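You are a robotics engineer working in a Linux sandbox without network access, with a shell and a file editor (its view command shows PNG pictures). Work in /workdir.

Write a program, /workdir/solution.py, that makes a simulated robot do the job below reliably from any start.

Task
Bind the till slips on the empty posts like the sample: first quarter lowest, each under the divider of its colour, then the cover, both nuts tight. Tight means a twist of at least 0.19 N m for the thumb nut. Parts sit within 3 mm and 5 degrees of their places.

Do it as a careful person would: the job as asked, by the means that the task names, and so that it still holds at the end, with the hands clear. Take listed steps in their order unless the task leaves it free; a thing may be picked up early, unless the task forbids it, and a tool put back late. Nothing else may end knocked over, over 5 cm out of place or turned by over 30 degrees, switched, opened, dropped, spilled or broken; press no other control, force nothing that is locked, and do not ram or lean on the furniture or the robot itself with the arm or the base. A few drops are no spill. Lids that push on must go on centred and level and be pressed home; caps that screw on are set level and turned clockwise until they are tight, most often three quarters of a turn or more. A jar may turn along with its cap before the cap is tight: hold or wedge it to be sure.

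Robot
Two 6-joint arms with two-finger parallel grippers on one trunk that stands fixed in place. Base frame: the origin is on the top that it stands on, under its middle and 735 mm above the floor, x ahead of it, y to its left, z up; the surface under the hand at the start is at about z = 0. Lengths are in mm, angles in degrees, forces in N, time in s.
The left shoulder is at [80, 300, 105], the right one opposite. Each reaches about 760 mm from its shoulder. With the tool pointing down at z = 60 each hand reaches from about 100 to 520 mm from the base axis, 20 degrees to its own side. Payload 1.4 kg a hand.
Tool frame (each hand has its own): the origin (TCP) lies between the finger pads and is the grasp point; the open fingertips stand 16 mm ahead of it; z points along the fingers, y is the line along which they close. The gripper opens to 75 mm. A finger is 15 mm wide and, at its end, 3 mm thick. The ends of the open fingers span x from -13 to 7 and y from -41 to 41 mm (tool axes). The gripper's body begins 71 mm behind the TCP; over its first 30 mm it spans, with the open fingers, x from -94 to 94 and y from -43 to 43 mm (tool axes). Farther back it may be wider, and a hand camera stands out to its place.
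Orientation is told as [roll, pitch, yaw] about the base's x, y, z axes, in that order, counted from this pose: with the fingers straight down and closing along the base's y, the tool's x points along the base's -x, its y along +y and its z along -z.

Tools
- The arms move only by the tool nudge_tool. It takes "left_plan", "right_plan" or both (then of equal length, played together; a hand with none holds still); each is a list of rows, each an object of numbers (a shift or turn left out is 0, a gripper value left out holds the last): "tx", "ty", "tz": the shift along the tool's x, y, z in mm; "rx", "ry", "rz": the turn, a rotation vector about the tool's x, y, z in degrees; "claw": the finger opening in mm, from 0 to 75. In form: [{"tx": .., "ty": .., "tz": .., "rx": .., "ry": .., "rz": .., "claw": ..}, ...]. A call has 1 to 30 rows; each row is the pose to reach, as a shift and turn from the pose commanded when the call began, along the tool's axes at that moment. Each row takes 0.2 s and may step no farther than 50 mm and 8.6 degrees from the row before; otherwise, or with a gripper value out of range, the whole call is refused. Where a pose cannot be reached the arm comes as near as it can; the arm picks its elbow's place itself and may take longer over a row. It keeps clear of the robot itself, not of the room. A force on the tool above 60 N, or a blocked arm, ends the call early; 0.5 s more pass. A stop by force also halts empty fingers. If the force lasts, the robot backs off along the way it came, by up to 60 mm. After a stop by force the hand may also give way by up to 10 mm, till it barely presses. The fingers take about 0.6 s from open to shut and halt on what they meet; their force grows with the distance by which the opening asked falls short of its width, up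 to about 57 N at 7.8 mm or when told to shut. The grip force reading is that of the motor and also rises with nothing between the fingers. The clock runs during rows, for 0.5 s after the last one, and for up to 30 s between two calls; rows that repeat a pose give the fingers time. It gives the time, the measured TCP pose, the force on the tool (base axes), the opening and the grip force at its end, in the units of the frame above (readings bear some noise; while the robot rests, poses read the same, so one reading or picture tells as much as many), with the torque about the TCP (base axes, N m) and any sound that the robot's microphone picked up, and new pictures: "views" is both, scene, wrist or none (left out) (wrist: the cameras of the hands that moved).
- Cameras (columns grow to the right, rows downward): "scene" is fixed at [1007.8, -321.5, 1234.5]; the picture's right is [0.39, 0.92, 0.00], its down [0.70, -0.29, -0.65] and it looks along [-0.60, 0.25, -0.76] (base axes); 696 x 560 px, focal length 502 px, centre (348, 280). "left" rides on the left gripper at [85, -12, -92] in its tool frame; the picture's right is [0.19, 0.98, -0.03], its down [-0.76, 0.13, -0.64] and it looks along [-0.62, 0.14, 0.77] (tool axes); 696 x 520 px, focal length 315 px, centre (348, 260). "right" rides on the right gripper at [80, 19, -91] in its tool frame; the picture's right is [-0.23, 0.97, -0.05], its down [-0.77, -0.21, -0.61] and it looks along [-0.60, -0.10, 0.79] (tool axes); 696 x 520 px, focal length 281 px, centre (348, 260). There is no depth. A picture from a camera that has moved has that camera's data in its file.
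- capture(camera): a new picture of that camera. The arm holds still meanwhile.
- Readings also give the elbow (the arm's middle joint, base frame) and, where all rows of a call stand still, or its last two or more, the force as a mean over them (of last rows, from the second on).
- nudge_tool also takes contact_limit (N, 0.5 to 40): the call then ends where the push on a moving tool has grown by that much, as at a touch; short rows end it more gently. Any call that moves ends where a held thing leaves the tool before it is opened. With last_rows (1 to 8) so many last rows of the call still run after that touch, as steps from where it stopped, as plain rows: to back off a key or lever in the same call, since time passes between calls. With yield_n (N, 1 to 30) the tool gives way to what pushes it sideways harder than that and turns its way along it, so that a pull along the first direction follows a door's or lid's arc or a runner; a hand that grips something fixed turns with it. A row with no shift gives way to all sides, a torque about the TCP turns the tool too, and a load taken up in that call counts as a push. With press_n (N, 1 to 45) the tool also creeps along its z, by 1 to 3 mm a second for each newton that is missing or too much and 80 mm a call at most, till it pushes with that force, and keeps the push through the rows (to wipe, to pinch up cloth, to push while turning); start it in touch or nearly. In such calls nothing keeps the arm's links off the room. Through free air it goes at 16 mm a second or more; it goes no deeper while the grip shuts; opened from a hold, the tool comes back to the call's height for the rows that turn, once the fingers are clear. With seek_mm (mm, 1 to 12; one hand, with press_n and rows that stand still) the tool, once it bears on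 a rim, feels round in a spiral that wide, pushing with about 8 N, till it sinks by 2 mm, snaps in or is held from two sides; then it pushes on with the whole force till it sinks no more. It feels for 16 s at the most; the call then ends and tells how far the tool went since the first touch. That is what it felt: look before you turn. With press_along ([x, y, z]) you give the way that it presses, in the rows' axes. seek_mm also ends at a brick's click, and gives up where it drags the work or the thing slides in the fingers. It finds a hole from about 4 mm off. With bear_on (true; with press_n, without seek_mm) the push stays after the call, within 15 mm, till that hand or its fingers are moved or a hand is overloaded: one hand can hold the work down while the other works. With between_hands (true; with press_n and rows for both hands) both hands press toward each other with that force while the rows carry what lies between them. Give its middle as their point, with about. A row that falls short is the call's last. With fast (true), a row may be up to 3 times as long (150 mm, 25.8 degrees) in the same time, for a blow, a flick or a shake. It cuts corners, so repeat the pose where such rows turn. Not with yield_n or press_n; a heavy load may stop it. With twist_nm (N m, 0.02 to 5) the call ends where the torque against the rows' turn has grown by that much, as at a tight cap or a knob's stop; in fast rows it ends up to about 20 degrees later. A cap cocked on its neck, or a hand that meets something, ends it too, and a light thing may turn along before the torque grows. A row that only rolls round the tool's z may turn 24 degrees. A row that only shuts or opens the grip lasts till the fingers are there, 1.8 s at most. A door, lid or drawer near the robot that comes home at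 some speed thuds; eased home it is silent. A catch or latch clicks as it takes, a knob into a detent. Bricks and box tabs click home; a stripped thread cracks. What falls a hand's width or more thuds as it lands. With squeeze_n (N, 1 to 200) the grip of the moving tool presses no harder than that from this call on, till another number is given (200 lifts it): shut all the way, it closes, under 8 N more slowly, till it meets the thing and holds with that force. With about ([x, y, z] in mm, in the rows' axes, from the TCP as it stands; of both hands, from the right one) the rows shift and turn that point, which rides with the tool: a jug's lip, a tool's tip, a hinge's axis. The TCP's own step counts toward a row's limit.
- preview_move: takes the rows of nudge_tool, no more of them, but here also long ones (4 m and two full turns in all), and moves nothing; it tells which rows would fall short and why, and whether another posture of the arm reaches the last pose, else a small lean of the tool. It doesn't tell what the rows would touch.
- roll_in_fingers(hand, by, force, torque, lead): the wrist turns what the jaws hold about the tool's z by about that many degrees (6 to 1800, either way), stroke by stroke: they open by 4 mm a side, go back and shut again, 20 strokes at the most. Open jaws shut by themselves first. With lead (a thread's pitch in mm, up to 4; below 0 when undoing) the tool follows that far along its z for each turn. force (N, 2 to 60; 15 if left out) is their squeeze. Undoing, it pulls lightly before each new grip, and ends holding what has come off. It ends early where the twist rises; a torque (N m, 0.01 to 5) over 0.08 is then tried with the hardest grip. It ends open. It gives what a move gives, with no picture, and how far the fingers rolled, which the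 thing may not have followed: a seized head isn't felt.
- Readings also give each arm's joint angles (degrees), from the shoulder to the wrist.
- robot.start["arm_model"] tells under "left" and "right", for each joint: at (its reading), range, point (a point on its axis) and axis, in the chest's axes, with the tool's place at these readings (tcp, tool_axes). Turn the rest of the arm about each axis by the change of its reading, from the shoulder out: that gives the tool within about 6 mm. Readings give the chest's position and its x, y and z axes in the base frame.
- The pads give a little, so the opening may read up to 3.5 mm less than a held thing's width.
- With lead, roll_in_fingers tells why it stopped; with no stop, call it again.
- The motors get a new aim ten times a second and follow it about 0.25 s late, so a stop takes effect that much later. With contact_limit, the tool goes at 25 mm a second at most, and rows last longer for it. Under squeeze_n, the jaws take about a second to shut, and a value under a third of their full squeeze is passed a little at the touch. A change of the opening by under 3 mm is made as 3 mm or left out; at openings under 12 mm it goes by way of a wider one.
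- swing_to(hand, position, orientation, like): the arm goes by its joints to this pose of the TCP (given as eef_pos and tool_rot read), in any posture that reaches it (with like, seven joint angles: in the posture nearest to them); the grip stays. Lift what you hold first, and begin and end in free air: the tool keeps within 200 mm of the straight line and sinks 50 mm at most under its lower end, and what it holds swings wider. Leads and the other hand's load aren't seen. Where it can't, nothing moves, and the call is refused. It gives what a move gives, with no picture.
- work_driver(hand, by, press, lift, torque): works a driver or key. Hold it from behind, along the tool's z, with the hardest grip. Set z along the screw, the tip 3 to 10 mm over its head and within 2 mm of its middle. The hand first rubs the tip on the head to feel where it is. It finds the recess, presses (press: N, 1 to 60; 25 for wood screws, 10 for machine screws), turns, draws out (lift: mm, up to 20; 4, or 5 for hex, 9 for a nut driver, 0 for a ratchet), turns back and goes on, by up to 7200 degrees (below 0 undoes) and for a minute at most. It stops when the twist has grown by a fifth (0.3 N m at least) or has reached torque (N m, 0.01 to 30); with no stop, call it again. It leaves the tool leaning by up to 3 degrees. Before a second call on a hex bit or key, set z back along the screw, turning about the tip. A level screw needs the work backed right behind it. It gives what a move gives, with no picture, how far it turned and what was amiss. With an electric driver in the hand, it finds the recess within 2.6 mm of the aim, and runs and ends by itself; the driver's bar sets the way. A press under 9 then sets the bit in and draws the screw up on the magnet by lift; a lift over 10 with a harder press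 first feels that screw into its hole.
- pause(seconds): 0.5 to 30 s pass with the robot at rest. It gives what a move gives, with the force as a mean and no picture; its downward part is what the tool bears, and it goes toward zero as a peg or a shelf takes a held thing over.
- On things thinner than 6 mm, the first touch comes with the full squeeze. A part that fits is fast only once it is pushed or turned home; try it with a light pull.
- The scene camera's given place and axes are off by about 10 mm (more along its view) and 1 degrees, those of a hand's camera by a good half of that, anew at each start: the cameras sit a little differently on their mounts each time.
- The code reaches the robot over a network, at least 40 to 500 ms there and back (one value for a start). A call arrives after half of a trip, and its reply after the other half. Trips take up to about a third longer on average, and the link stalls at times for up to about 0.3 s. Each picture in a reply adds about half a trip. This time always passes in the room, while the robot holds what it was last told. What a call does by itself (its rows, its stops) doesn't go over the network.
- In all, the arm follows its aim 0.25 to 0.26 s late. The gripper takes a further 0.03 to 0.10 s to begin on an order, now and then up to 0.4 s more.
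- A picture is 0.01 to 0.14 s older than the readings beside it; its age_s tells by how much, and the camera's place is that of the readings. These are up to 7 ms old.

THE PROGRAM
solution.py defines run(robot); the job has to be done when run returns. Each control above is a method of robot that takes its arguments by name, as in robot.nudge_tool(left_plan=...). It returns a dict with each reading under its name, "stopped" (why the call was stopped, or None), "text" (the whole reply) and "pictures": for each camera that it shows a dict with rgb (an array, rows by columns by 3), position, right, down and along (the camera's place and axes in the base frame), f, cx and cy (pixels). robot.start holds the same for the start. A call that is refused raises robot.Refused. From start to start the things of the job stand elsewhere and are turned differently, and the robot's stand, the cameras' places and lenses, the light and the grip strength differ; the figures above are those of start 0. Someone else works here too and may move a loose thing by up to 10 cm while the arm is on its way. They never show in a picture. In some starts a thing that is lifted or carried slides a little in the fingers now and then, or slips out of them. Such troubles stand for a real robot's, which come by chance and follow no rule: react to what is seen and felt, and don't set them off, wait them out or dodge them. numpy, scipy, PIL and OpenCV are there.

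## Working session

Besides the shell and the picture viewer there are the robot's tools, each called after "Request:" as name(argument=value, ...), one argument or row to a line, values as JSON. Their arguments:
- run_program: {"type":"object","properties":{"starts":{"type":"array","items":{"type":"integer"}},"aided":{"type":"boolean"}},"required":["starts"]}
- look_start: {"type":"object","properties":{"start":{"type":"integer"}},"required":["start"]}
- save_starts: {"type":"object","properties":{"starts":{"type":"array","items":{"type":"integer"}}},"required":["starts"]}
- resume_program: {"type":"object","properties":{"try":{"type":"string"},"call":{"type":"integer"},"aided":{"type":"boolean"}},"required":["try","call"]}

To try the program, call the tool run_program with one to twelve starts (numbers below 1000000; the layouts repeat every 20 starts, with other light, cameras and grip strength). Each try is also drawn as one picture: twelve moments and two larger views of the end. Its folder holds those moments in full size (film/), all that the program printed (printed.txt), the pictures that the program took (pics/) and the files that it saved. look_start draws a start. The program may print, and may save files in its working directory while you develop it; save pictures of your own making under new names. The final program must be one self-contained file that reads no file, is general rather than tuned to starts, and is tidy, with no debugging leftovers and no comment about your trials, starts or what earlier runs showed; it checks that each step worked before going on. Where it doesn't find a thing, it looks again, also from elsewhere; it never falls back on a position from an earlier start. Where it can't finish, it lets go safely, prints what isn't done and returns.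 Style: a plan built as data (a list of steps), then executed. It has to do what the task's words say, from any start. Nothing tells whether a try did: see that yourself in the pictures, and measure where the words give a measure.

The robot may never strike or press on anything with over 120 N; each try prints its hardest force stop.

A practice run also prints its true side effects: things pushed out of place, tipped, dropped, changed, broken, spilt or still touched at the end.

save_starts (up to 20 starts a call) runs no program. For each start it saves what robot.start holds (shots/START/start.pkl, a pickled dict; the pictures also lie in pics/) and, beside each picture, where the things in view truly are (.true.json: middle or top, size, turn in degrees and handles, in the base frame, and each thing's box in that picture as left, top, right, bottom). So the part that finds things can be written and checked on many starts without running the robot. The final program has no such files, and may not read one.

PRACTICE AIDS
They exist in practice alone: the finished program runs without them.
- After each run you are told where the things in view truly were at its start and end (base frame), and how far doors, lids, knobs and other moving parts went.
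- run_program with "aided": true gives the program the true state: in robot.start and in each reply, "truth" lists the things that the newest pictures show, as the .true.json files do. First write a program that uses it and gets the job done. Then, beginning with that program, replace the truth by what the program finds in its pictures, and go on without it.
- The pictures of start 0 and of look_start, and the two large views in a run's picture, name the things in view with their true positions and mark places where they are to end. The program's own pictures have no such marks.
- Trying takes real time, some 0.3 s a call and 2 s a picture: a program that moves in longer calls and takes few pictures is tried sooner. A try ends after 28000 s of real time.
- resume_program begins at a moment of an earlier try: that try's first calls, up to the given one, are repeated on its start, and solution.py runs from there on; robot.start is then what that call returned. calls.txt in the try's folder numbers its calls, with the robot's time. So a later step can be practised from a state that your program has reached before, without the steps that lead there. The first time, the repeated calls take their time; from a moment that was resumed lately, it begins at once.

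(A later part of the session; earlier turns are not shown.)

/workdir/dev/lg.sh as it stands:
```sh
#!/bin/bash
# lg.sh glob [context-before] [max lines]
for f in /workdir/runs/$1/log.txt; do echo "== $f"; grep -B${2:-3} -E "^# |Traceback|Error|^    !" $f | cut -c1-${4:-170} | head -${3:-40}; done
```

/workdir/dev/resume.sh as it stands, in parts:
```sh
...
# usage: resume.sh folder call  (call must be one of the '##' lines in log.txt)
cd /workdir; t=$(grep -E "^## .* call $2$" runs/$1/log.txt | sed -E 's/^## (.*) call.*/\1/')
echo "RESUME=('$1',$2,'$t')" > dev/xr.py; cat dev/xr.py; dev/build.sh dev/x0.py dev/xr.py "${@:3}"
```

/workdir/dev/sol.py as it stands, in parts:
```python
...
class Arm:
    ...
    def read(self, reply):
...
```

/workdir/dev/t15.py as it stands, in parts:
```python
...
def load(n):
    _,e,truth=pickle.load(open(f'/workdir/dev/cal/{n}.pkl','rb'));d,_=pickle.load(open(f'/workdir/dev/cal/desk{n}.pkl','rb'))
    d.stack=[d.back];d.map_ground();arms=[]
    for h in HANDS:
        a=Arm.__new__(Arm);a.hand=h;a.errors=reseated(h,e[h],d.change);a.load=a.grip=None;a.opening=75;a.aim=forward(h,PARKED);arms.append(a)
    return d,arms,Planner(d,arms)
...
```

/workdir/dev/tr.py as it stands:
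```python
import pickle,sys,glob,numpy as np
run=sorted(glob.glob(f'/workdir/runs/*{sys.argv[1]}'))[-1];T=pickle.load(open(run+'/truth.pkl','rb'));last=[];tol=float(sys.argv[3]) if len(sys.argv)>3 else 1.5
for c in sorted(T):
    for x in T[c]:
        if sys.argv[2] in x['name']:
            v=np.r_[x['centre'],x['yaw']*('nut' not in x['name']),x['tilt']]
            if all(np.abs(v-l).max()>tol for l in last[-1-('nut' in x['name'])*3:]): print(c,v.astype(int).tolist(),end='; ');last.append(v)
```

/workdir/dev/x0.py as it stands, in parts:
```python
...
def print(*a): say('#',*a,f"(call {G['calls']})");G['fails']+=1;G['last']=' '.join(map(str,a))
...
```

```bash
cd /workdir; dev/lg.sh "025_start10[268]" 2 26 150; for s in 101 104; do grep -E "stroke|gap|## (run|tight)" runs/025_start$s/log.txt | sed -E 's/ +/ /g; s/stroke//; s/sh .*//' | awk '/False/ && /14.0/ {printf "%s/%s ",$3,$7; next} {print}' | cut -c1-250; done
```

```text
== /workdir/runs/025_start102/log.txt
    settle [-0.8 -0.3  0.3  0.3 -0.0  0.1] False
    down short -1.3 at [ 1.2 -0.1  1.2] F [3.7, 2.1, 3.3]
    ! left 229.8 call 105 4 [-8.6 -6.4  0.0  1.2 -1.9 -0.2] [-40.9  62.5  23.4  84.0  93.1  34.0] 58.5 
    ! left 230.8 call 106 2 [-9.0 -6.6 -0.2  1.3 -2.0 -0.2] [-40.9  62.4  23.5  83.8  93.0  34.0] 58.5 
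--
    down short 0.5 at [3.3 0.7 1.7] F [3.0, -1.1, 1.8]
 19 held green divider [-1.7  2.0 -1.4 -0.5  0.2 -0.1] sh 0.97 0.95 n 53 dt 0.18 
    ! left 278.1 call 129 30 [-428.6 -369.6   69.8    9.7  -11.0   39.8] [ 19.7  54.2  26.8  80.4  79.0 -48.0] 0.0 stopped in row 6 (left hand): the h
# bind the green divider: the green divider is not between the fingers (call 129)
--
    settle [-5.8 -2.6  2.1  0.6 -1.3 -0.0] False
    settle [ 3.3  1.3  0.4 -0.1  0.3  0.1] False
    ! left 429.2 call 202 1 [ 3.3  1.3  0.4 -0.1  0.3  0.1] [27.3 61.9 31.6 84.7 90.0 23.1] 69.5 left hand out of reach, approached as far as the arm 
    ! left 430.4 call 203 3 [12.0  4.7 -3.2 -1.2  3.0  0.1] [27.3 62.3 33.9 84.9 89.9 23.2] 69.5 
    ! left 431.9 call 204 4 [12.9  5.4 -2.8 -1.1  2.7  0.0] [27.3 60.7 37.8 82.3 90.0 23.3] 69.5 
    down short -0.5 at [12.9  4.8  0.6] F [3.9, -1.6, 1.0]
    ! left 433.5 call 205 1 [13.4  5.6 -2.8 -1.1  2.8 -0.1] [27.2 60.6 38.0 82.3 89.9 23.3] 59.3 
 30 held blue bundle [-0.4 -4.4 -0.2 -0.3  0.3 -1.9] sh 1.00 1.00 n 48 dt 0.01 
    ! left 437.4 call 208 15 [-157.8 -224.5    5.6    4.7   -8.8    3.7] [27.2 57.4 29.5 84.8 90.2 23.4] 59.3 left hand out of reach, approached as fa
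# bind the blue bundle: the left arm did not get where it was sent (call 208)
    ! left 445.9 call 209 30 [ 10.5   4.8 -24.1  -1.0   3.1   0.3] [-56.4  29.1  66.1  83.0  97.5 -55.1] 59.3 
    ! left 447.7 call 210 6 [ 13.5   9.7 -33.3  -1.6   2.5  -0.1] [-67.3  26.3  86.0  65.7  97.9 -65.1] 59.3 
# bind the blue bundle: the left arm did not get where it was sent (call 210)
--
    settle [-0.4  0.4  1.8 -0.0  0.1 -0.0] False
    peck short 1.4 at [0.0 0.2 6.6] [-0.4 -0.1 -3.2] F [2.2, -0.6, 1.4]
== /workdir/runs/025_start106/log.txt
    down short -0.5 at [0.9 1.2 3.4] F [0.0, -0.7, 0.7]
  1 held green divider [-0.3 -1.9  0.1 -0.3  0.0  0.1] sh 0.93 1.00 n 50 dt 0.03 
    ! left 147.1 call 61 30 [-343.1 -455.0    1.5    4.5   -2.7   57.3] [ 29.4  32.2  67.6  79.1  84.4 -43.6] 0.0 stopped in row 4 (left hand): the he
# bind the yellow bundle: the green divider is not between the fingers (call 61)
--
    settle [-0.4  0.7  0.5 -0.5 -0.3  0.0] False
    down short -0.6 at [-0.6 -0.2  0.6] F [-0.2, -1.1, 0.1]
    ! left 399.3 call 184 4 [-0.4  2.5  9.0 -1.2 -0.2  0.0] [-48.7  45.0  61.5  76.7  89.3  87.8] 61.1 
--
 60 held cover [-0.1 -1.6  1.4  0.0  0.0  0.0] sh 0.85 0.92 n 71 dt 0.16 
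    put short 5.5 at [-0.1  0.1 -5.7] F [-0.4, 1.2, 4.5]
    ! left 691.1 call 349 1 [-0.3 -0.9 -9.2  0.0  0.4 -0.2] [-72.2  26.7  96.3  56.8  77.6 -85.5] 71.7 
--
 80 gap second nut [-0.6  0.3  4.5  0.0 -0.0 -0.0] sh 0.75 1.00 n 28 dt 0.22 
## take the hands clear call 428
# done: the slips are bound and both nuts are tight (call 429)
== /workdir/runs/025_start108/log.txt
    down short 0.4 at [ 1.5 -0.9 -0.3] F [-0.4, 0.7, 1.4]
  3 held yellow bundle [-0.7  0.2 -0.0  0.1  0.1  0.1] sh 0.97 1.00 n 53 dt 0.05 
    ! left 204.8 call 80 29 [ 199.2  372.1  -22.2    4.1    1.1 -163.8] [-79.1  13.9  91.5  76.4  90.3  87.1] 0.0 stopped in row 3 (left hand): the he
# bind the yellow bundle: the yellow bundle is not between the fingers (call 80)
--
 13 confirm yellow bundle [-3.1  1.0  1.6  0.1  0.4 -0.3] sh 0.40 0.26 n 63 dt 0.04 NO
 14 found yellow bundle [-0.4  0.4  1.0 -0.7  0.2 -0.1] sh 0.48 0.58 n 166 dt 0.01 
# bind the yellow bundle: the yellow bundle is not where it seems to be (call 145)
--
    leg yellow divider left off 15 lean -7 roll 0 last False cost 4.3 at [291.7 -32.7   9.1] call 183
 23 confirm yellow divider [ 0.7  0.0  0.7 -0.2 -0.1  0.1] sh 0.97 1.00 n 55 dt 0.08 
    ! left 483.7 call 187 3 [-2.7 -3.6 -8.4  0.0 -0.6 -0.0] [51.5 42.3 64.9 71.1 86.9 16.7] 65.3 
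--
## bind the green bundle call 226
    leg green bundle left off 0 lean 28 roll 0 last False cost 6.5 at [584.8 561.7   9.8] call 226
# bind the green bundle: the left arm did not get where it was sent (call 227)
--
    settle [ 0.4 -0.5  0.0 -0.0  0.3  0.0] False
    down short 1.7 at [ 1.1  2.3 -1.3] F [-8.1, -4.0, 1.5]
# bind the green bundle: the fingers did not close on the green bundle (call 241)
--
    settle [-3.6  0.5 -1.9 -0.0 -0.4 -0.1] False
    settle [-0.2 -0.2  0.5  0.0 -0.0  0.1] False
    ! left 643.0 call 256 6 [-16.6  -1.3 -15.6   0.1   0.3   0.1] [-24.2  66.1  34.4  32.7  90.4   0.9] 0.0 stopped in row 3 (left hand): the force on
--
    settle [-3.7  0.3 -3.1  0.0 -0.2 -0.1] True
 61 gap first nut [-0.2 0.1 3.8 0.0 -0.0 -0.0] 
## run the first nut down call 326
 63 gap first nut [1.2 0.3 4.1 0.0 0.0 0.0] 
152/0.09] 153/0.07] 152/0.08] 153/0.03] 152/0.06] 153/0.08] 153/0.1] 152/0.06] 153/0.09] 153/0.09] 153/0.07]   14.0 0.15 55 True [-0.03, 0.07, -0.03] [2.1, -0.8, -0.5] [ 0.4 -0.1 9.6] 19.9 call 400
 70 gap first nut [ 0.7 -0.1 1.8 -0.0 -0.0 0.0] 
## tighten the first nut call 452
  24.0 0.3 41 False [0.03, 0.17, 0.18] [-0.7, 0.3, 23.4] [-0.8 1.4 10.2] 19.9 call 460
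 72 gap first nut [ 1.0 -0.0 -0.4 0.0 0.0 0.0] 
  24.0 0.3 41 False [-0.03, 0.0, 0.22] [-2.0, 0.7, 23.0] [0.5 0.8 7.9] 19.9 call 470
 74 gap first nut [ 1.6 0.2 -1.3 0.0 0.0 0.0] 
  24.0 0.3 36 True [-0.22, 0.06, 0.02] [-0.8, 0.5, -1.3] [-0.0 -0.6 9.8] 19.9 call 480
 76 gap first nut [ 1.4 0.2 -0.9 0.0 0.0 0.0] 
  24.0 0.3 10 True [-0.23, 0.02, -0.02] [0.7, 0.0, 0.4] [ 0.9 -1.1 9.5] 19.9 call 491
 78 gap first nut [ 1.4 0.3 -0.9 0.0 0.0 0.0] 
 85 gap second nut [ 1.0 -0.6 4.1 0.0 0.0 0.0] 
## run the second nut down call 518
 87 gap second nut [ 1.2 0.3 4.5 -0.0 0.0 0.0] 
152/0.1] 152/0.07] 153/0.03] 152/0.07] 153/0.09] 152/0.07] 153/0.1] 152/0.04] 153/0.08] 153/0.08] 153/0.06]   14.0 0.15 88 True [0.05, 0.02, -0.11] [0.4, 0.6, -0.4] [0.0 1.4 6.9] 19.9 call 592
 89 gap second nut [ 0.7 0.2 0.9 0.0 -0.0 0.0] 
## tighten the second nut call 597
  24.0 0.3 42 False [0.06, 0.04, 0.22] [-1.4, 0.1, 22.2] [0.2 2.6 7.9] 19.9 call 605
 91 gap second nut [0.9 0.1 0.1 0.0 0.0 0.0] 
  24.0 0.3 25 True [-0.09, -0.02, -0.01] [1.0, 0.7, -0.7] [ 0.1 -0.7 9.5] 19.9 call 615
 93 gap second nut [ 1.0 0.1 -0.2 0.0 0.0 0.0] 
  24.0 0.3 30 True [-0.06, 0.02, -0.01] [1.1, -0.6, -0.1] [-0.9 -0.3 10.0] 19.9 call 626
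 95 gap second nut [0.5 0.1 0.7 0.0 0.0 0.0] 
  24.0 0.3 1 True [-0.1, -0.07, -0.04] [-0.9, -0.1, -0.7] [ 0.9 -0.1 10.8] 19.9 call 637
 97 gap second nut [ 1.2 0.3 -0.4 0.0 0.0 0.0] 
 70 gap first nut [ 0.5 -0.4 4.7 -0.0 0.0 -0.0] 
## run the first nut down call 374
 72 gap first nut [ 0.2 -0.7 4.5 0.0 0.0 -0.0] 
152/0.06] 152/0.02] 154/0.02] 153/0.06] 153/0.07] 153/0.06] 152/-0.03] 153/0.08] 153/0.21]   14.0 0.15 65 True [0.2, 0.02, -0.08] [4.4, -0.9, 2.3] [ 0.7 -0.8 6.9] 22.6 call 436
 74 gap first nut [ 0.7 -0.3 0.7 0.0 0.0 0.0] 
## tighten the first nut call 441
  24.0 0.3 42 False [-0.09, 0.29, 0.24] [3.5, 1.0, 24.7] [-0.4 0.9 8.1] 22.3 call 449
 76 gap first nut [ 1.1 0.1 -0.3 0.0 0.0 0.0] 
  24.0 0.3 42 False [0.14, 0.03, 0.22] [-1.9, 0.2, 21.9] [-1.5 0.1 9.3] 22.6 call 459
 78 gap first nut [ 0.8 -0.4 0.1 0.0 0.0 0.0] 
  24.0 0.3 26 True [-0.05, -0.21, 0.09] [1.0, -0.8, 0.2] [-0.5 -1.9 12.9] 22.6 call 469
 80 gap first nut [ 1.2 -0.1 -0.8 0.0 0.0 0.0] 
  24.0 0.3 1 True [-0.02, -0.27, 0.11] [-0.8, 0.5, -0.2] [-0.8 -0.4 11.9] 22.7 call 480
 82 gap first nut [ 0.9 -0.9 -0.5 0.0 0.0 0.0] 
 89 gap second nut [ 1.4 0.6 4.8 0.0 0.0 -0.0] 
## run the second nut down call 506
 91 gap second nut [ 1.0 0.2 3.8 0.0 0.0 -0.0] 
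153/0.07] 153/0.08] 153/0.11] 153/0.08] 152/0.05] 153/0.09] 153/0.1] 153/0.07] 153/0.06]   14.0 0.15 88 True [0.08, -0.13, -0.06] [-0.1, -0.6, 0.1] [-1.5 -0.4 7.3] 22.1 call 568
 93 gap second nut [ 0.7 -0.0 0.7 -0.0 0.0 0.0] 
## tighten the second nut call 573
  24.0 0.3 42 False [0.19, 0.15, 0.14] [-0.6, -0.9, 22.3] [-1.2 0.6 11.0] 22.1 call 581
 95 gap second nut [ 0.6 0.9 0.9 0.0 -0.0 0.0] 
  24.0 0.3 42 False [0.15, 0.27, 0.18] [-0.2, 0.1, 22.1] [-1.0 0.2 8.8] 22.6 call 591
 97 gap second nut [0.9 0.8 0.6 0.0 0.0 0.0] 
  24.0 0.3 38 True [-0.01, -0.05, -0.02] [0.3, -0.7, 0.0] [-0.7 -0.4 11.7] 22.6 call 601
 99 gap second nut [ 1.0 0.5 0.3 0.0 -0.0 0.0] 
  24.0 0.3 18 True [0.0, -0.32, 0.01] [-1.3, -0.4, 0.5] [-1.2 -0.2 10.5] 22.0 call 612
101 gap second nut [ 1.3 0.2 -0.4 0.0 0.0 0.0] 
  24.0 0.3 30 True [-0.09, -0.23, 0.02] [-1.9, 0.5, 0.8] [-0.4 0.2 10.8] 22.7 call 623
103 gap second nut [1.2 0.5 0.0 0.0 0.0 0.0] 
  24.0 0.3 1 True [0.07, -0.21, 0.04] [-1.5, -0.6, 0.9] [-1.3 -0.7 10.7] 22.7 call 634
105 gap second nut [ 1.1 0.4 -0.0 0.0 -0.0 0.0] 
```

```bash
cd /workdir; python3 - <<'EOF'
import pickle,re
for s in (101,104):
    T=pickle.load(open(f'runs/025_start{s}/truth.pkl','rb'));L=open(f'runs/025_start{s}/log.txt').read()
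    for m in re.finditer(r'stroke 24.0 0.3 (\d+) (\w+).*call (\d+)',L):
        c=int(m[3]);f=lambda c:[x['yaw'] for x in sorted(T[c],key=lambda x:(x['name'],x['centre'][1])) if x['name'] in('file cover','thumb nut') and x['centre'][2]>40]
        print(s,m[1],m[2][0],[int((b-a+180)%360-180) for a,b in zip(f(c-3),f(c+1))],end='; ')
    print()
EOF
grep -h "^    !" runs/025_start10[14]/log.txt | cut -c1-200 | head -5; grep -h "out of reach" runs/025*/log.txt | cut -c1-330 | sed 's/left hand out of reach, approached as far as the arm can//'| head -8; grep -A12 "## bind the green bundle" runs/025_start102/log.txt | cut -c1-130;  python3 -c "
import pickle;s=pickle.load(open('shots/0/start.pkl','rb'));print([j['range'] for j in s['arm_model']['left']['joints']] if 'joints' in s['arm_model']['left'] else s['arm_model']['left'])"
```

```text
101 41 F [-1, -42]; 101 41 F [-1, -31]; 101 36 T [0, -24]; 101 10 T [1, -5]; 101 42 F [-2, -1, -43]; 101 25 T [0, 1, -18]; 101 30 T [0, 0, -29]; 101 1 T [1, 0, -1]; 
104 42 F [0, -43]; 104 42 F [0, -41]; 104 26 T [1, -26]; 104 1 T [0, 1]; 104 42 F [0, 0, -42]; 104 42 F [0, 0, -41]; 104 38 T [1, 1, -38]; 104 18 T [0, 0, -17]; 104 30 T [0, 0, -30]; 104 1 T [0, 0, 0]; 
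    ! left 128.5 call 51 14 [ 0.6 -3.4 -8.7  0.5  0.3  0.2] [-16.1  41.6  62.7  73.7  89.7 107.6] 74.9 
    ! left 129.3 call 52 1 [ 0.9 -3.3 -8.8  0.6  0.3  0.3] [-16.0  41.5  62.8  73.7  89.8 107.6] 66.1 
    ! left 130.2 call 53 2 [ 0.9 -3.3 -8.8  0.6  0.3  0.3] [-16.0  41.5  62.8  73.7  89.8 107.6] 66.1 
    ! left 251.8 call 117 1 [ 2.8  0.6 -8.6  0.6  0.6  0.2] [-76.1  31.9  77.9  67.9  90.0  88.3] 66.1 
    ! left 252.8 call 118 2 [ 2.8  0.6 -8.6  0.6  0.6  0.2] [-76.1  31.9  77.9  67.9  90.0  88.3] 66.1 
    ! left 429.2 call 202 1 [ 3.3  1.3  0.4 -0.1  0.3  0.1] [27.3 61.9 31.6 84.7 90.0 23.1] 69.5 : row 1 (row 1: joint 4 at its end (1 is at the shoulder); short by 5.0 mm and 0.0 degrees)
    ! left 437.4 call 208 15 [-157.8 -224.5    5.6    4.7   -8.8    3.7] [27.2 57.4 29.5 84.8 90.2 23.4] 59.3 : row 2 (row 2: joint 4 at its end (1 is at the shoulder); short by 26.0 mm and 3.0 degrees)
## bind the green bundle call 97
    leg green bundle left off 16 lean -7 roll 0 last True cost 1.5 at [426.3 626.2   9.7] call 97
 12 confirm green bundle [-2.5  1.4  0.3  0.1  0.4 -0.0] sh 1.00 1.00 n 64 dt 0.03 
    settle [-0.8 -0.3  0.3  0.3 -0.0  0.1] False
    down short -1.3 at [ 1.2 -0.1  1.2] F [3.7, 2.1, 3.3]
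    ! left 229.8 call 105 4 [-8.6 -6.4  0.0  1.2 -1.9 -0.2] [-40.9  62.5  23.4  84.0  93.1  34.0] 58.5 
    ! left 230.8 call 106 2 [-9.0 -6.6 -0.2  1.3 -2.0 -0.2] [-40.9  62.4  23.5  83.8  93.0  34.0] 58.5 
 13 held green bundle [-1.6 -0.3  1.0  0.1  0.5 -0.3] sh 1.00 0.92 n 54 dt 0.05 
 14 held green bundle [-0.0  0.0  0.0 -0.0  0.0 -0.1] sh 1.00 0.96 n 54 dt 0.03 
 15 held green bundle [ 0.1  0.1  0.0 -0.1  0.1 -0.0] sh 0.93 1.00 n 54 dt 0.04 
 16 confirm yellow divider [-0.3  0.6  0.0 -0.0  0.0 -0.1] sh 1.00 1.00 n 42 dt 0.16 
    settle [ 0.4  2.1  1.0 -0.1  0.2 -0.1] False
    peck short 1.9 at [0.9 1.3 6.0] [-0.1  2.1 -4.0] F [-0.3, -0.4, 0.9]
{'at': [0.43, 25.77, 0.0, 76.45, 79.17, 89.77, 0.42], 'range': [[-148.0, 173.0], [-88.0, 118.0], [0.0, 0.0], [2.0, 175.0], [-88.0, 88.0], [2.0, 178.0], [-118.0, 118.0]], 'point': [[60.0, 300.0, -40.9], [80.0, 299.8, 0.0], [80.0, 299.8, 0.0], [194.8, 299.0, 237.8], [446.9, 297.1, 244.6], [484.6, 296.8, 169.7], [444.3, 297.0, 135.3]], 'axis': [[0.0, 0.0, -1.0], [0.0074, 1.0, 0.0], [0.0, 0.0, 0.0], [0.0074, 1.0, 0.0], [0.0074, 1.0, 0.0], [0.9997, -0.0074, -0.0242], [0.0242, 0.0038, 0.9997]], 'slides': [False, False, False, False, False, False, False], 'tcp': [397.1, 296.5, 5.4], 'tool_axes': [[-0.9997, 0.0002, 0.0242], [0.0001, 1.0, -0.0038], [-0.0242, -0.0038, -0.9997]]}
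```

```bash
cd /workdir; grep -v settle runs/025_start108/log.txt | sed -n '/## bind the yellow bundle/,$p' | sed -E 's/ +/ /g' | cut -c1-140 | sed -n '10,30p;56,95p'; python3 dev/tr.py 025_start108 "slip bundle" 3 | head -c 0;  python3 dev/tr.py 025_start108 "green slip" 3
```

```text
 3 held yellow bundle [-0.7 0.2 -0.0 0.1 0.1 0.1] sh 0.97 1.00 n 53 dt 0.05 
 ! left 204.8 call 80 29 [ 199.2 372.1 -22.2 4.1 1.1 -163.8] [-79.1 13.9 91.5 76.4 90.3 87.1] 0.0 stopped in row 3 (left hand): the held thi
# bind the yellow bundle: the yellow bundle is not between the fingers (call 80)
 4 found yellow bundle [ -1.0 34.5 -110.6 1.3 23.6 178.4] sh 0.47 0.49 n 164 dt 0.01 
 leg yellow bundle left off 0 lean 0 roll 0 last True cost 0.9 at [168.6 654.6 -2.4] call 90
 5 confirm yellow bundle [-4.1 0.9 1.0 0.2 0.9 -0.4] sh 0.38 0.26 n 63 dt 0.04 NO
 6 found yellow bundle [-0.1 0.3 -0.2 1.0 0.4 0.0] sh 0.48 0.58 n 161 dt 0.04 
 leg yellow bundle left off 0 lean 0 roll 0 last True cost 1.0 at [168.6 654.2 -2.6] call 101
 7 confirm yellow bundle [-1.7 0.6 1.6 0.3 0.4 -0.3] sh 0.38 0.17 n 63 dt 0.04 NO
 8 found yellow bundle [-0.1 -0.3 -0.1 -0.5 -0.0 -0.0] sh 0.49 0.51 n 163 dt 0.00 
 leg yellow bundle left off 0 lean 0 roll 0 last True cost 0.9 at [168.7 654.4 -2.8] call 112
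 9 confirm yellow bundle [-2.1 0.9 1.1 0.1 0.3 -0.2] sh 0.38 0.21 n 64 dt 0.03 NO
 10 found yellow bundle [-0.1 0.2 0.4 -0.3 0.1 -0.0] sh 0.47 0.55 n 164 dt 0.00 
 leg yellow bundle left off 0 lean 0 roll 0 last True cost 0.9 at [168.8 654.4 -2.3] call 123
 11 confirm yellow bundle [-2.4 0.8 0.9 0.0 0.2 -0.1] sh 0.38 0.30 n 63 dt 0.05 NO
 12 found yellow bundle [ 0.4 -0.2 -0.6 0.4 -0.2 0.1] sh 0.48 0.52 n 161 dt 0.01 
 leg yellow bundle left off 0 lean 0 roll 0 last True cost 1.0 at [168.4 654.5 -3.0] call 134
 13 confirm yellow bundle [-3.1 1.0 1.6 0.1 0.4 -0.3] sh 0.40 0.26 n 63 dt 0.04 NO
 14 found yellow bundle [-0.4 0.4 1.0 -0.7 0.2 -0.1] sh 0.48 0.58 n 166 dt 0.01 
# bind the yellow bundle: the yellow bundle is not where it seems to be (call 145)
 leg yellow bundle left off 0 lean 0 roll 0 last True cost 0.9 at [168.8 654.4 -1.9] call 145
 29 confirm yellow bundle [-0.6 0.1 -1.2 0.0 0.0 -0.1] sh 1.00 0.70 n 43 dt 0.03 
 peck short 3.8 at [-0.1 -0.5 4.2] [ 0.4 0.2 -5.7] F [6.8, -1.1, 1.6]
 seat short -0.2 at [-0.4 0.2 -0.8] F [-1.3, 0.0, 0.4]
 30 confirm yellow divider [ 0.1 -0.3 0.9 0.0 0.0 -0.0] sh 1.00 0.89 n 41 dt 0.04 
## bind the green bundle call 226
 leg green bundle left off 0 lean 28 roll 0 last False cost 6.5 at [584.8 561.7 9.8] call 226
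# bind the green bundle: the left arm did not get where it was sent (call 227)
 leg green bundle left off 0 lean 28 roll 0 last False cost 6.5 at [584.8 561.7 9.8] call 227
 31 confirm green bundle [ 6.1 7.2 4.7 -0.3 -0.1 0.9] sh 1.00 1.00 n 58 dt 0.06 
 leg green bundle left off -15 lean 28 roll 0 last False cost 5.8 at [578.7 569.1 14.2] call 230
 32 confirm green bundle [-0.7 -0.8 0.0 0.0 -0.0 -0.0] sh 1.00 1.00 n 64 dt 0.05 
 down short 1.7 at [ 1.1 2.3 -1.3] F [-8.1, -4.0, 1.5]
# bind the green bundle: the fingers did not close on the green bundle (call 241)
 33 found green bundle [ 4.9 -46.4 -4.4 0.2 -0.3 17.2] sh 0.96 1.00 n 233 dt 0.00 
 ! left 643.0 call 256 6 [-16.6 -1.3 -15.6 0.1 0.3 0.1] [-24.2 66.1 34.4 32.7 90.4 0.9] 0.0 stopped in row 3 (left hand): the force on the t
 shove short 22.8 at [-17.2 0.0 -14.9] F [-0.8, 0.6, 0.7]
 34 found green bundle [-0.0 0.4 0.0 -0.0 0.2 -0.2] sh 0.93 0.90 n 246 dt 0.00 
 ! left 694.5 call 277 6 [-11.2 -1.0 -13.2 0.0 0.5 0.2] [-24.2 65.0 37.7 30.7 90.3 0.8] 0.0 stopped in row 4 (left hand): the force on the t
 shove short 17.1 at [-11.7 -0.4 -12.7] F [-2.2, -0.7, -0.4]
 ! left 697.8 call 278 12 [-9.8 0.1 1.7 -0.2 -2.1 0.0] [-25.8 48.6 72.9 9.5 89.3 -0.1] 0.0 
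 35 found green bundle [ 0.4 -0.1 -0.6 -0.0 -0.2 0.4] sh 0.92 0.92 n 241 dt 0.01 
 ! left 750.7 call 301 6 [-20.7 -1.2 -19.1 -0.1 -0.3 -0.1] [-24.1 65.0 35.9 31.8 90.8 1.3] 0.0 stopped in row 2 (left hand): the force on th
 shove short 28.2 at [-21.4 0.1 -18.4] F [-1.0, -1.0, -0.9]
 ! left 754.2 call 302 13 [-10.0 -0.3 -0.2 0.0 -1.5 0.1] [-25.8 48.6 72.3 10.7 89.4 0.0] 0.0 
 36 found green bundle [-0.1 0.7 -0.1 0.1 -0.1 0.1] sh 0.93 0.91 n 252 dt 0.00 
 ! left 802.9 call 322 6 [-0.6 -0.5 -1.6 -0.2 0.5 0.1] [-24.2 65.6 40.4 27.5 90.9 1.1] 0.0 stopped in row 6 (left hand): the force on the to
 shove short 1.5 at [-0.7 0.5 -1.4] F [-0.9, -1.0, -0.1]
 37 found green bundle [ 2.1 41.6 -0.6 0.1 0.2 -2.1] sh 0.94 0.85 n 197 dt 0.00 
 ! left 858.3 call 345 7 [-7.6 1.6 -5.8 -0.1 -0.9 0.0] [-25.9 58.2 49.6 31.4 88.2 -1.5] 0.0 
 ! left 860.2 call 346 5 [-7.4 1.4 -5.7 -0.1 -0.9 0.0] [-25.8 58.3 50.4 30.6 88.2 -1.5] 0.0 
 shove short 5.2 at [-4.9 0.8 -2.6] F [2.2, 1.4, 1.2]
 38 found green bundle [ 3.7 38.8 0.4 -0.1 0.4 -5.0] sh 0.93 1.00 n 193 dt 0.00 
# bind the green bundle: the green bundle is not where it seems to be (call 359)
 leg green bundle left off 0 lean 21 roll 0 last False cost 4.6 at [544.6 560.1 9.7] call 359
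 39 confirm green bundle [ 7.7 7.2 6.0 -0.4 -0.0 1.0] sh 1.00 1.00 n 60 dt 0.03 
 leg green bundle left off 0 lean 21 roll 0 last False cost 4.5 at [537.0 567.8 15.3] call 363
# bind the green bundle: the left arm did not get where it was sent (call 364)
 leg green bundle left off 0 lean 21 roll 0 last False cost 4.5 at [537.0 567.8 15.3] call 364
 40 confirm green bundle [-0.2 0.4 0.5 -0.2 0.0 -0.0] sh 1.00 1.00 n 64 dt 0.04 
 ! left 918.2 call 368 3 [-4.0 0.5 9.3 1.3 -0.1 0.4] [ -19.4 67.1 29.1 82.6 107.8 -105.0] 65.0 
0 [576, 564, -2, 82, 3]; 241 [596, 567, -2, 88, 3]; 242 [617, 570, -3, 100, 2]; 323 [575, 564, -2, 98, 3]; 347 [537, 562, -2, 94, 3]; 375 [530, 562, -2, 94, 3]; 376 [539, 558, 33, 94, 3]; 378 [199, 611, 116, -67, 15]; 379 [149, 604, 14, -15, 0]; 380 [150, 602, -6, -15, 0]; 392 [150, 601, 27, -15, 1]; 394 [150, 602, -6, -15, 0]; Traceback (most recent call last):
  File "/workdir/dev/tr.py", line 7, in <module>
    if all(np.abs(v-l).max()>tol for l in last[-1-('nut' in x['name'])*3:]): print(c,v.astype(int).tolist(),end='; ');last.append(v)
                                                                             ~~~~~^^^^^^^^^^^^^^^^^^^^^^^^^^^^^^^^^^^
BrokenPipeError: [Errno 32] Broken pipe
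```

```bash
cd /workdir && ls . src dev && wc -l src/* && cat dev/build.sh && cat src/10_geometry.py src/20_calibration.py
```

```text
.:
dev
pics
runs
shots
solution.py
src
start0
v

dev:
__pycache__
build.sh
c_005_start0.pkl
c_005_start4.pkl
c_005_start9.pkl
cal
cal_all.py
ed.py
kin.py
kin0.py
lg.sh
m_005_start0.pkl
m_005_start4.pkl
m_005_start9.pkl
mont.py
nuts.py
plan.sh
resume.sh
sfm.py
sfm2.py
sfm3.py
sfm4.py
sfm5.py
sol.py
survey_prog.py
t1.py
t10.py
t11.py
t12.py
t13.py
t14.py
t15.py
t16.py
t17.py
t18.py
t2.py
t3.py
t4.py
t5.py
t_005_start0.pkl
t_005_start4.pkl
t_005_start9.pkl
tr.py
vn.py
x0.py
x1.py
x2.py
x3.py
x4.py
x5.py
x6.py
x7.py

src:
10_geometry.py
20_calibration.py
30_arm.py
40_vision.py
50_desk.py
55_planning.py
60_job.py
  156 src/10_geometry.py
  176 src/20_calibration.py
  164 src/30_arm.py
  337 src/40_vision.py
  208 src/50_desk.py
  207 src/55_planning.py
  323 src/60_job.py
 1571 total
#!/bin/bash
cd /workdir; cat src/*.py > dev/sol.py
if [ "$1" = final ]; then cp dev/sol.py solution.py; elif [ -n "$1" ]; then cat dev/sol.py "$@" > solution.py; fi
"""Binds four bundles of till slips, their dividers and the cover on the posts of a file back and tightens both nuts.

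The hands first photograph the desk from several sides; these pictures calibrate the arms and show where things lie.
Then a list of steps is worked off, each of them guided and checked by the hand cameras.
Lengths are in mm and angles in degrees; a pose is a 4 x 4 matrix.
"""
from dataclasses import dataclass
from itertools import islice, permutations, product

import cv2
import numpy as np
from scipy import ndimage
from scipy.spatial.transform import Rotation

HANDS = ("left", "right")
inv = np.linalg.inv
norm = np.linalg.norm


class Trouble(Exception):
    """A step did not work out."""


# ---------------------------------------------------------------- geometry

def pose(axes, position):
    matrix = np.zeros(np.broadcast_shapes(np.shape(axes)[:-2], np.shape(position)[:-1]) + (4, 4))
    matrix[..., :3, :3], matrix[..., :3, 3], matrix[..., 3, 3] = axes, position, 1
    return matrix


def rotation(vector):
    vector = np.asarray(vector, float)
    return Rotation.from_rotvec(vector.reshape(-1, 3), degrees=True).as_matrix().reshape(vector.shape + (3,))


def motion(six):
    """The pose that shifts by the first three numbers and turns by the rotation vector in the last three."""
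    six = np.asarray(six, float)
    return pose(rotation(six[..., 3:]), six[..., :3])


def six_of(matrix):
    vector = Rotation.from_matrix(matrix[..., :3, :3].reshape(-1, 3, 3)).as_rotvec(degrees=True)
    return np.concatenate([matrix[..., :3, 3], vector.reshape(matrix.shape[:-2] + (3,))], -1)


def shift(x=0.0, y=0.0, z=0.0):
    return pose(np.eye(3), np.stack(np.broadcast_arrays(x, y, z), -1))


def turn(x=0.0, y=0.0, z=0.0):
    return pose(rotation(np.stack(np.broadcast_arrays(x, y, z), -1)), np.zeros(3))


def apply(matrix, points):
    """Points (n, 3) moved by one pose or by each of several."""
    return np.asarray(points, float) @ np.swapaxes(matrix[..., :3, :3], -1, -2) + matrix[..., None, :3, 3]


def unit(vectors):
    return vectors / np.maximum(norm(vectors, axis=-1, keepdims=True), 1e-9)


def yaw_of(matrix):
    return np.degrees(np.arctan2(matrix[..., 1, 0], matrix[..., 0, 0]))


def tilt_of(matrix):
    return np.degrees(np.arccos(np.clip(matrix[..., 2, 2], -1, 1)))


def upright(matrix):
    return pose(turn(z=yaw_of(matrix))[..., :3, :3], matrix[..., :3, 3])


def grid(*axes):
    """All combinations of the given values, one per row."""
    return np.stack(np.meshgrid(*axes, indexing="ij"), -1).reshape(-1, len(axes)).astype(float)


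# ---------------------------------------------------------------- kinematics

# The left arm at the joint angles SQUARE, as robot.start["arm_model"] describes it; the right arm is its mirror image.
SQUARE = np.array([0, 0, 90, 90, 90, 0.0])
JOINT_POINTS = np.array([[60, 300, 105], [80, 300, 105], [80, 300, 369],
                         [325, 300, 429], [325, 300, 355], [325, 300, 355.0]])
JOINT_AXES = np.array([[0, 0, -1], [0, 1, 0], [0, 1, 0], [0, 1, 0], [1, 0, 0], [0, 0, 1.0]])
JOINT_LOW = np.array([-148, -88, 22, -88, 2, -118.0])         # the elbow stays short of straight
JOINT_HIGH = np.array([173, 118, 175, 88, 178, 118.0])
TOOL_DOWN = np.diag([-1, 1, -1, 1.0])
TOOL_AT_SQUARE = shift(281, 300, 188.7) @ TOOL_DOWN
MIRROR = {"left": np.eye(4), "right": np.diag([1, -1, 1, 1.0])}
HAND_MASS_CENTRE = [-35, 0, -110]
JOINT_SAG = np.array([0, 1.35, 0.4, 5.2, 7.6, 0]) / 1000     # unread bend per mm of the hand's lever
JOINT_STIFFNESS = np.radians([80, 80, 80, 10, 10, 10]) * 1000        # N mm for each degree off the aim
BASE_PLAY = 0.09                                             # unread lag of the first joint


def chain(joints):
    """The tool pose of the left arm, and the points and axes of its joints."""
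    frame, points, axes = np.eye(4), [], []
    for k, (point, axis) in enumerate(zip(JOINT_POINTS, JOINT_AXES)):
        spin = rotation(axis * (joints[..., k, None] - SQUARE[k]))
        frame = frame @ pose(spin, point - spin @ point)
        points.append(frame[..., :3, :3] @ point + frame[..., :3, 3])
        axes.append(frame[..., :3, :3] @ axis)
    return frame @ TOOL_AT_SQUARE, np.stack(points, -2), np.stack(axes, -2)


def forward(hand, joints):
    return MIRROR[hand] @ chain(np.asarray(joints, float))[0] @ MIRROR[hand]


def levers(joints, spot):
    """The lever on each joint of a downward force at a spot of the hand."""
    tool, points, axes = chain(joints)
    return np.sum(np.cross(apply(tool, [spot]) - points, [0, 0, -1]) * axes, -1)


def sag(joints):
    return JOINT_SAG * levers(joints, HAND_MASS_CENTRE)


def pressing(joints, force):
    """The aim at which the tool, held up at these joint angles, presses straight down with that many newtons."""
    return joints + force * levers(joints, [0, 0, 0]) / JOINT_STIFFNESS


def inverse(hand, tool):
    """Joint angles for tool poses; NaN where the arm is too short."""
    tool = MIRROR[hand] @ tool @ MIRROR[hand]
    wrist = apply(tool @ inv(TOOL_AT_SQUARE), JOINT_POINTS[5:])[..., 0, :] - JOINT_POINTS[0]
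    heading = np.arctan2(wrist[..., 1], wrist[..., 0])
    cos, sin = np.cos(heading)[..., None], np.sin(heading)[..., None]
    outward = tool[..., 0, :3] * cos + tool[..., 1, :3] * sin
    sideways = tool[..., 1, :3] * cos - tool[..., 0, :3] * sin
    lean = np.arctan2(outward[..., 2], -tool[..., 2, 2])
    offset, upper, fore, short, _ = norm(np.diff(JOINT_POINTS, axis=0), axis=1)
    out = np.hypot(wrist[..., 0], wrist[..., 1]) - offset - short * np.sin(lean)
    up = wrist[..., 2] + short * np.cos(lean)
    with np.errstate(invalid="ignore"):
        bend = np.arccos((out ** 2 + up ** 2 - upper ** 2 - fore ** 2) / (2 * upper * fore))
    shoulder = np.arctan2(out, up) - np.arctan2(fore * np.sin(bend), upper + fore * np.cos(bend))
    forearm = JOINT_POINTS[3] - JOINT_POINTS[2]
    elbow = bend - np.arctan2(forearm[0], forearm[2])
    return SQUARE + np.degrees(np.stack([-heading, shoulder, elbow, -lean - shoulder - elbow,
                                         np.arcsin(np.clip(sideways[..., 2], -1, 1)),
                                         np.arctan2(-sideways[..., 0], sideways[..., 1])], -1))


def joint_room(joints):
    """How far the nearest joint is from its end; negative where the pose is out of reach."""
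    return np.nan_to_num(np.minimum(joints - JOINT_LOW, JOINT_HIGH - joints).min(-1), nan=-99.0)


# ---------------------------------------------------------------- pictures and calibration

# What is unknown about an arm, with its usual size: joint offsets, the camera's seat, the arm's seat on the desk.
ERROR_SIZES = np.array([1.5, 0.6, 0.6, 1.5, 1.5, 2] + [4, 4, 9, 0.4, 0.4, 0.25] + [2, 2, 2, 0.3, 0.3, 0.01])
POSE_NOISE = np.array([0.3, 0.3, 0.3, 0.06, 0.06, 0.06])
DESK = np.array([[70, -620], [700, 780.0]])                  # the area in which things are looked for

FINGER = np.array([[5.5, 0, 16], [5.5, 3, 16], [-7, 0, 16], [-7, 3, 16], [-20, 18, -25], [6, 0, -61], [6, 27, -61],
                   [-52, 29, -60], [-56, 0, -60], [10, 0, -76], [6, 27, -76], [-56, 0, -76]])      # y counts from its inner face
PALM = grid([-90, 0], [-60, 60], [-62, -100])


def tool_pose(hand, errors, joints):
    """Where the tool truly is when the joints read so."""
    joints = np.asarray(joints, float)
    return arm_seat(hand, errors) @ forward(hand, joints + errors[..., :6] + sag(joints))


def arm_foot(hand):
    return shift(*apply(MIRROR[hand], JOINT_POINTS[:1])[0])


def arm_seat(hand, errors):
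    return arm_foot(hand) @ motion(errors[..., 12:]) @ inv(arm_foot(hand))


def reseated(hand, errors, change):
    """The same errors for a base frame in which everything is moved by the change."""
    return np.r_[errors[:12], six_of(inv(arm_foot(hand)) @ change @ arm_seat(hand, errors) @ arm_foot(hand))]


class Shot:
    """A picture of a hand camera with the readings that belong to it."""

    def __init__(self, hand, picture, mount, opening, drift, errors):
        self.hand, self.rgb, self.mount, self.opening = hand, np.ascontiguousarray(picture["rgb"]), mount, opening
        self.lens = np.array([[picture["f"], 0, picture["cx"] - 0.5], [0, picture["f"], picture["cy"] - 0.5], [0, 0, 1]])
        self.joints = inverse(hand, self.stated_pose(picture) @ inv(mount))
        self.joints[0] -= BASE_PLAY * drift
        self.place(errors)

    @staticmethod
    def stated_pose(picture):
        axes = np.stack([picture["right"], picture["down"], picture["along"]], 1)
        return pose(Rotation.from_matrix(axes).as_matrix(), picture["position"])

    def camera_for(self, errors, noise):
        return tool_pose(self.hand, errors, self.joints) @ self.mount @ motion(errors[..., 6:12]) @ motion(noise)

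    def place(self, errors, noise=np.zeros(6)):
        """Sets the true camera and tool poses, and the mask of what the hand itself leaves in view."""
        self.camera = self.camera_for(errors, noise)
        self.tool = self.camera @ inv(self.mount @ motion(errors[6:12]))
        fingers = [(FINGER + [0, self.opening / 2, 0]) * [1, side, 1] for side in (-1, 1)]
        self.clear = ~self.cover([apply(self.tool, solid) for solid in fingers + [PALM]], 4)

    def project(self, points):
        local = (np.asarray(points, float) - self.camera[:3, 3]) @ self.camera[:3, :3]
        return local[..., :2] / np.maximum(local[..., 2:], 5) * self.lens[0, 0] + self.lens[:2, 2]

    def rays(self, pixels):
        """Directions of pixels in the camera's own axes."""
        return unit(np.c_[(pixels - self.lens[:2, 2]) / self.lens[0, 0], np.ones(len(pixels))])

    def cover(self, solids, margin):
        """Mask of the pixels on which convex solids appear."""
        mask = np.zeros(self.rgb.shape[:2], np.uint8)
        for solid in solids:
            cv2.fillConvexPoly(mask, cv2.convexHull(np.round(self.project(solid)).astype(np.int32)), 1)
        return cv2.dilate(mask, disc(margin)) > 0

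    def shows(self, pixels, mask=None):
        mask = self.clear if mask is None else mask
        limit = np.array(mask.shape[::-1]) - 4
        kept = np.clip(np.round(pixels), 3, limit).astype(int)
        return (np.abs(kept - pixels).max(-1) < 1) & mask[kept[..., 1], kept[..., 0]]

    def top_view(self, plane, corner, step, shape, mask=None):
        """The picture redrawn on a plane (rows along its x, columns along its y), and how well each cell is seen."""
        cells = plane @ np.array([[0, step, corner[0]], [step, 0, corner[1]], [0, 0, 0], [0, 0, 1]])
        warp = self.lens @ inv(self.camera)[:3] @ cells
        size, flags = tuple(int(n) for n in shape[::-1]), cv2.INTER_LINEAR | cv2.WARP_INVERSE_MAP
        image = cv2.warpPerspective(self.rgb, warp, size, flags=flags)
        seen = cv2.warpPerspective((self.clear if mask is None else mask).astype(np.float32), warp, size, flags=flags)
        rows, columns = np.ogrid[:size[1], :size[0]]
        eye = apply(inv(plane), self.camera[None, :3, 3])[0]
        far = (rows * step + corner[0] - eye[0]) ** 2 + (columns * step + corner[1] - eye[1]) ** 2 + eye[2] ** 2
        ahead = warp[2, 0] * columns + warp[2, 1] * rows + warp[2, 2] > 0
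        return image, ((seen > 0.99) & ahead) * np.float32(eye[2] ** 2 / far)


def disc(radius):
    return cv2.getStructuringElement(cv2.MORPH_ELLIPSE, (2 * int(radius) + 1,) * 2)


def desk_features(shot, step=0.7):
    """SIFT features of the picture redrawn from above: places on the desk, descriptors and camera rays."""
    image, quality = shot.top_view(np.eye(4), DESK[0], step, (DESK[1] - DESK[0]) / step)
    mask = cv2.erode((quality > 0.2).astype(np.uint8), disc(4))
    left, top, width, height = cv2.boundingRect(mask)
    window = np.s_[top:top + height, left:left + width]
    grey = cv2.normalize(cv2.cvtColor(image[window], cv2.COLOR_RGB2GRAY), None, 0, 255, cv2.NORM_MINMAX)
    keys, descriptors = cv2.SIFT_create(1200, contrastThreshold=0.02).detectAndCompute(grey, mask[window])
    small = [k for k, key in enumerate(keys) if key.size * step < 10]
    if len(small) < 10:
        return None
    places = (np.array([keys[k].pt for k in small]) + [left, top])[:, ::-1] * step + DESK[0]
    return places, descriptors[small], shot.rays(shot.project(np.c_[places, np.zeros(len(places))]))


def match_features(shots):
    """For every feature that two pictures share: the two pictures' numbers and the two rays."""
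    features = [(k, found) for k, found in enumerate(map(desk_features, shots)) if found]
    numbers, rays = [], []
    for n, (i, first) in enumerate(features):
        for j, second in features[:n]:
            pairs = np.array([(a.queryIdx, a.trainIdx) for a, b in cv2.BFMatcher().knnMatch(first[1], second[1], k=2)
                              if a.distance < 0.78 * b.distance], int).reshape(-1, 2)
            pairs = pairs[norm(first[0][pairs[:, 0]] - second[0][pairs[:, 1]], axis=1) < 90]
            pairs = pairs[np.unique(np.round(second[0][pairs[:, 1]]), axis=0, return_index=True)[1]]
            if len(pairs) < 10:
                continue
            agree = cv2.estimateAffine2D(first[0][pairs[:, 0]], second[0][pairs[:, 1]], ransacReprojThreshold=7)[1]
            pairs = pairs[agree.ravel() > 0]
            if len(pairs) >= 10:
                numbers += [(i, j)] * len(pairs)
                rays.append(np.stack([first[2][pairs[:, 0]], second[2][pairs[:, 1]]], 1))
    if len(numbers) < 300:
        raise Trouble("the pictures show too little to calibrate the arms")
    return np.array(numbers), np.concatenate(rays)


def ray_misses(cameras, rays):
    """For pairs of rays: by how many pixels they miss each other, and the height at which they meet."""
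    ways, eyes = np.einsum("nkij,nkj->nki", cameras[..., :3, :3], rays), cameras[..., :3, 3]
    base = eyes[:, 1] - eyes[:, 0]
    miss = 310 * np.sum(base * np.cross(ways[:, 0], ways[:, 1]), 1) / norm(np.cross(base[:, None], ways), axis=(1, 2))
    slants = ways / ways[..., 2:]
    on_desk, parallax = eyes - slants * eyes[..., 2:], slants[:, 1] - slants[:, 0]
    height = np.sum((on_desk[:, 0] - on_desk[:, 1]) * parallax, 1) / (np.sum(parallax ** 2, 1) + 0.05)
    return np.stack([miss, height], 1)


def calibrate(shots):
    """The arms' errors that make the rays of shared features meet. Places the shots accordingly."""
    numbers, rays = match_features(shots)
    sizes = np.concatenate([ERROR_SIZES] * 2 + [POSE_NOISE] * len(shots))
    own = [np.r_[18 * HANDS.index(shot.hand) + np.arange(18), 36 + 6 * k + np.arange(6)] for k, shot in enumerate(shots)]
    values, small = np.zeros(len(sizes)), 1e-3
    for tolerance in (30, 20, 10, 5, 3, 2, 1.5, 1, 1, 0.7, 0.7, 0.7):
        trials = [values[columns] + np.vstack([np.zeros(24), small * np.eye(24)]) for columns in own]
        cameras = np.array([shot.camera_for(trial[:, :18], trial[:, 18:]) for shot, trial in zip(shots, trials)])
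        camera_slopes = six_of(inv(cameras[:, :1]) @ cameras[:, 1:]) / small
        pairs = cameras[:, 0][numbers]
        misses = ray_misses(pairs, rays)
        slopes = np.zeros((len(misses), 2, len(values)))
        for side in (0, 1):
            nudges = motion(small * np.eye(6)[:, None] * (np.arange(2) == side)[:, None])
            change = np.stack([ray_misses(pairs @ nudge, rays) - misses for nudge in nudges], -1) / small
            for k, columns in enumerate(own):
                rows = np.flatnonzero(numbers[:, side] == k)
                slopes[np.ix_(rows, [0, 1], columns)] += change[rows] @ camera_slopes[k].T
        scale = np.array([tolerance, 15 if tolerance > 4 else 1e4])
        weights = 1 / scale / np.sqrt(1 + (misses / scale) ** 2)
        system = (slopes * weights[..., None]).reshape(-1, len(values))
        values -= np.linalg.solve(system.T @ system + np.diag(sizes ** -2.0),
                                  system.T @ (misses * weights).ravel() + values / sizes ** 2)
    if np.median(np.abs(misses[:, 0])) > 0.7:
        raise Trouble("the pictures do not agree on where the cameras are")
    errors = {hand: reseated(hand, row, shift(z=9 - np.median(misses[:, 1])))
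              for hand, row in zip(HANDS, values[:36].reshape(2, 18))}
    for shot, columns in zip(shots, own):
        shot.place(errors[shot.hand], values[columns[18:]])
    return errors
```

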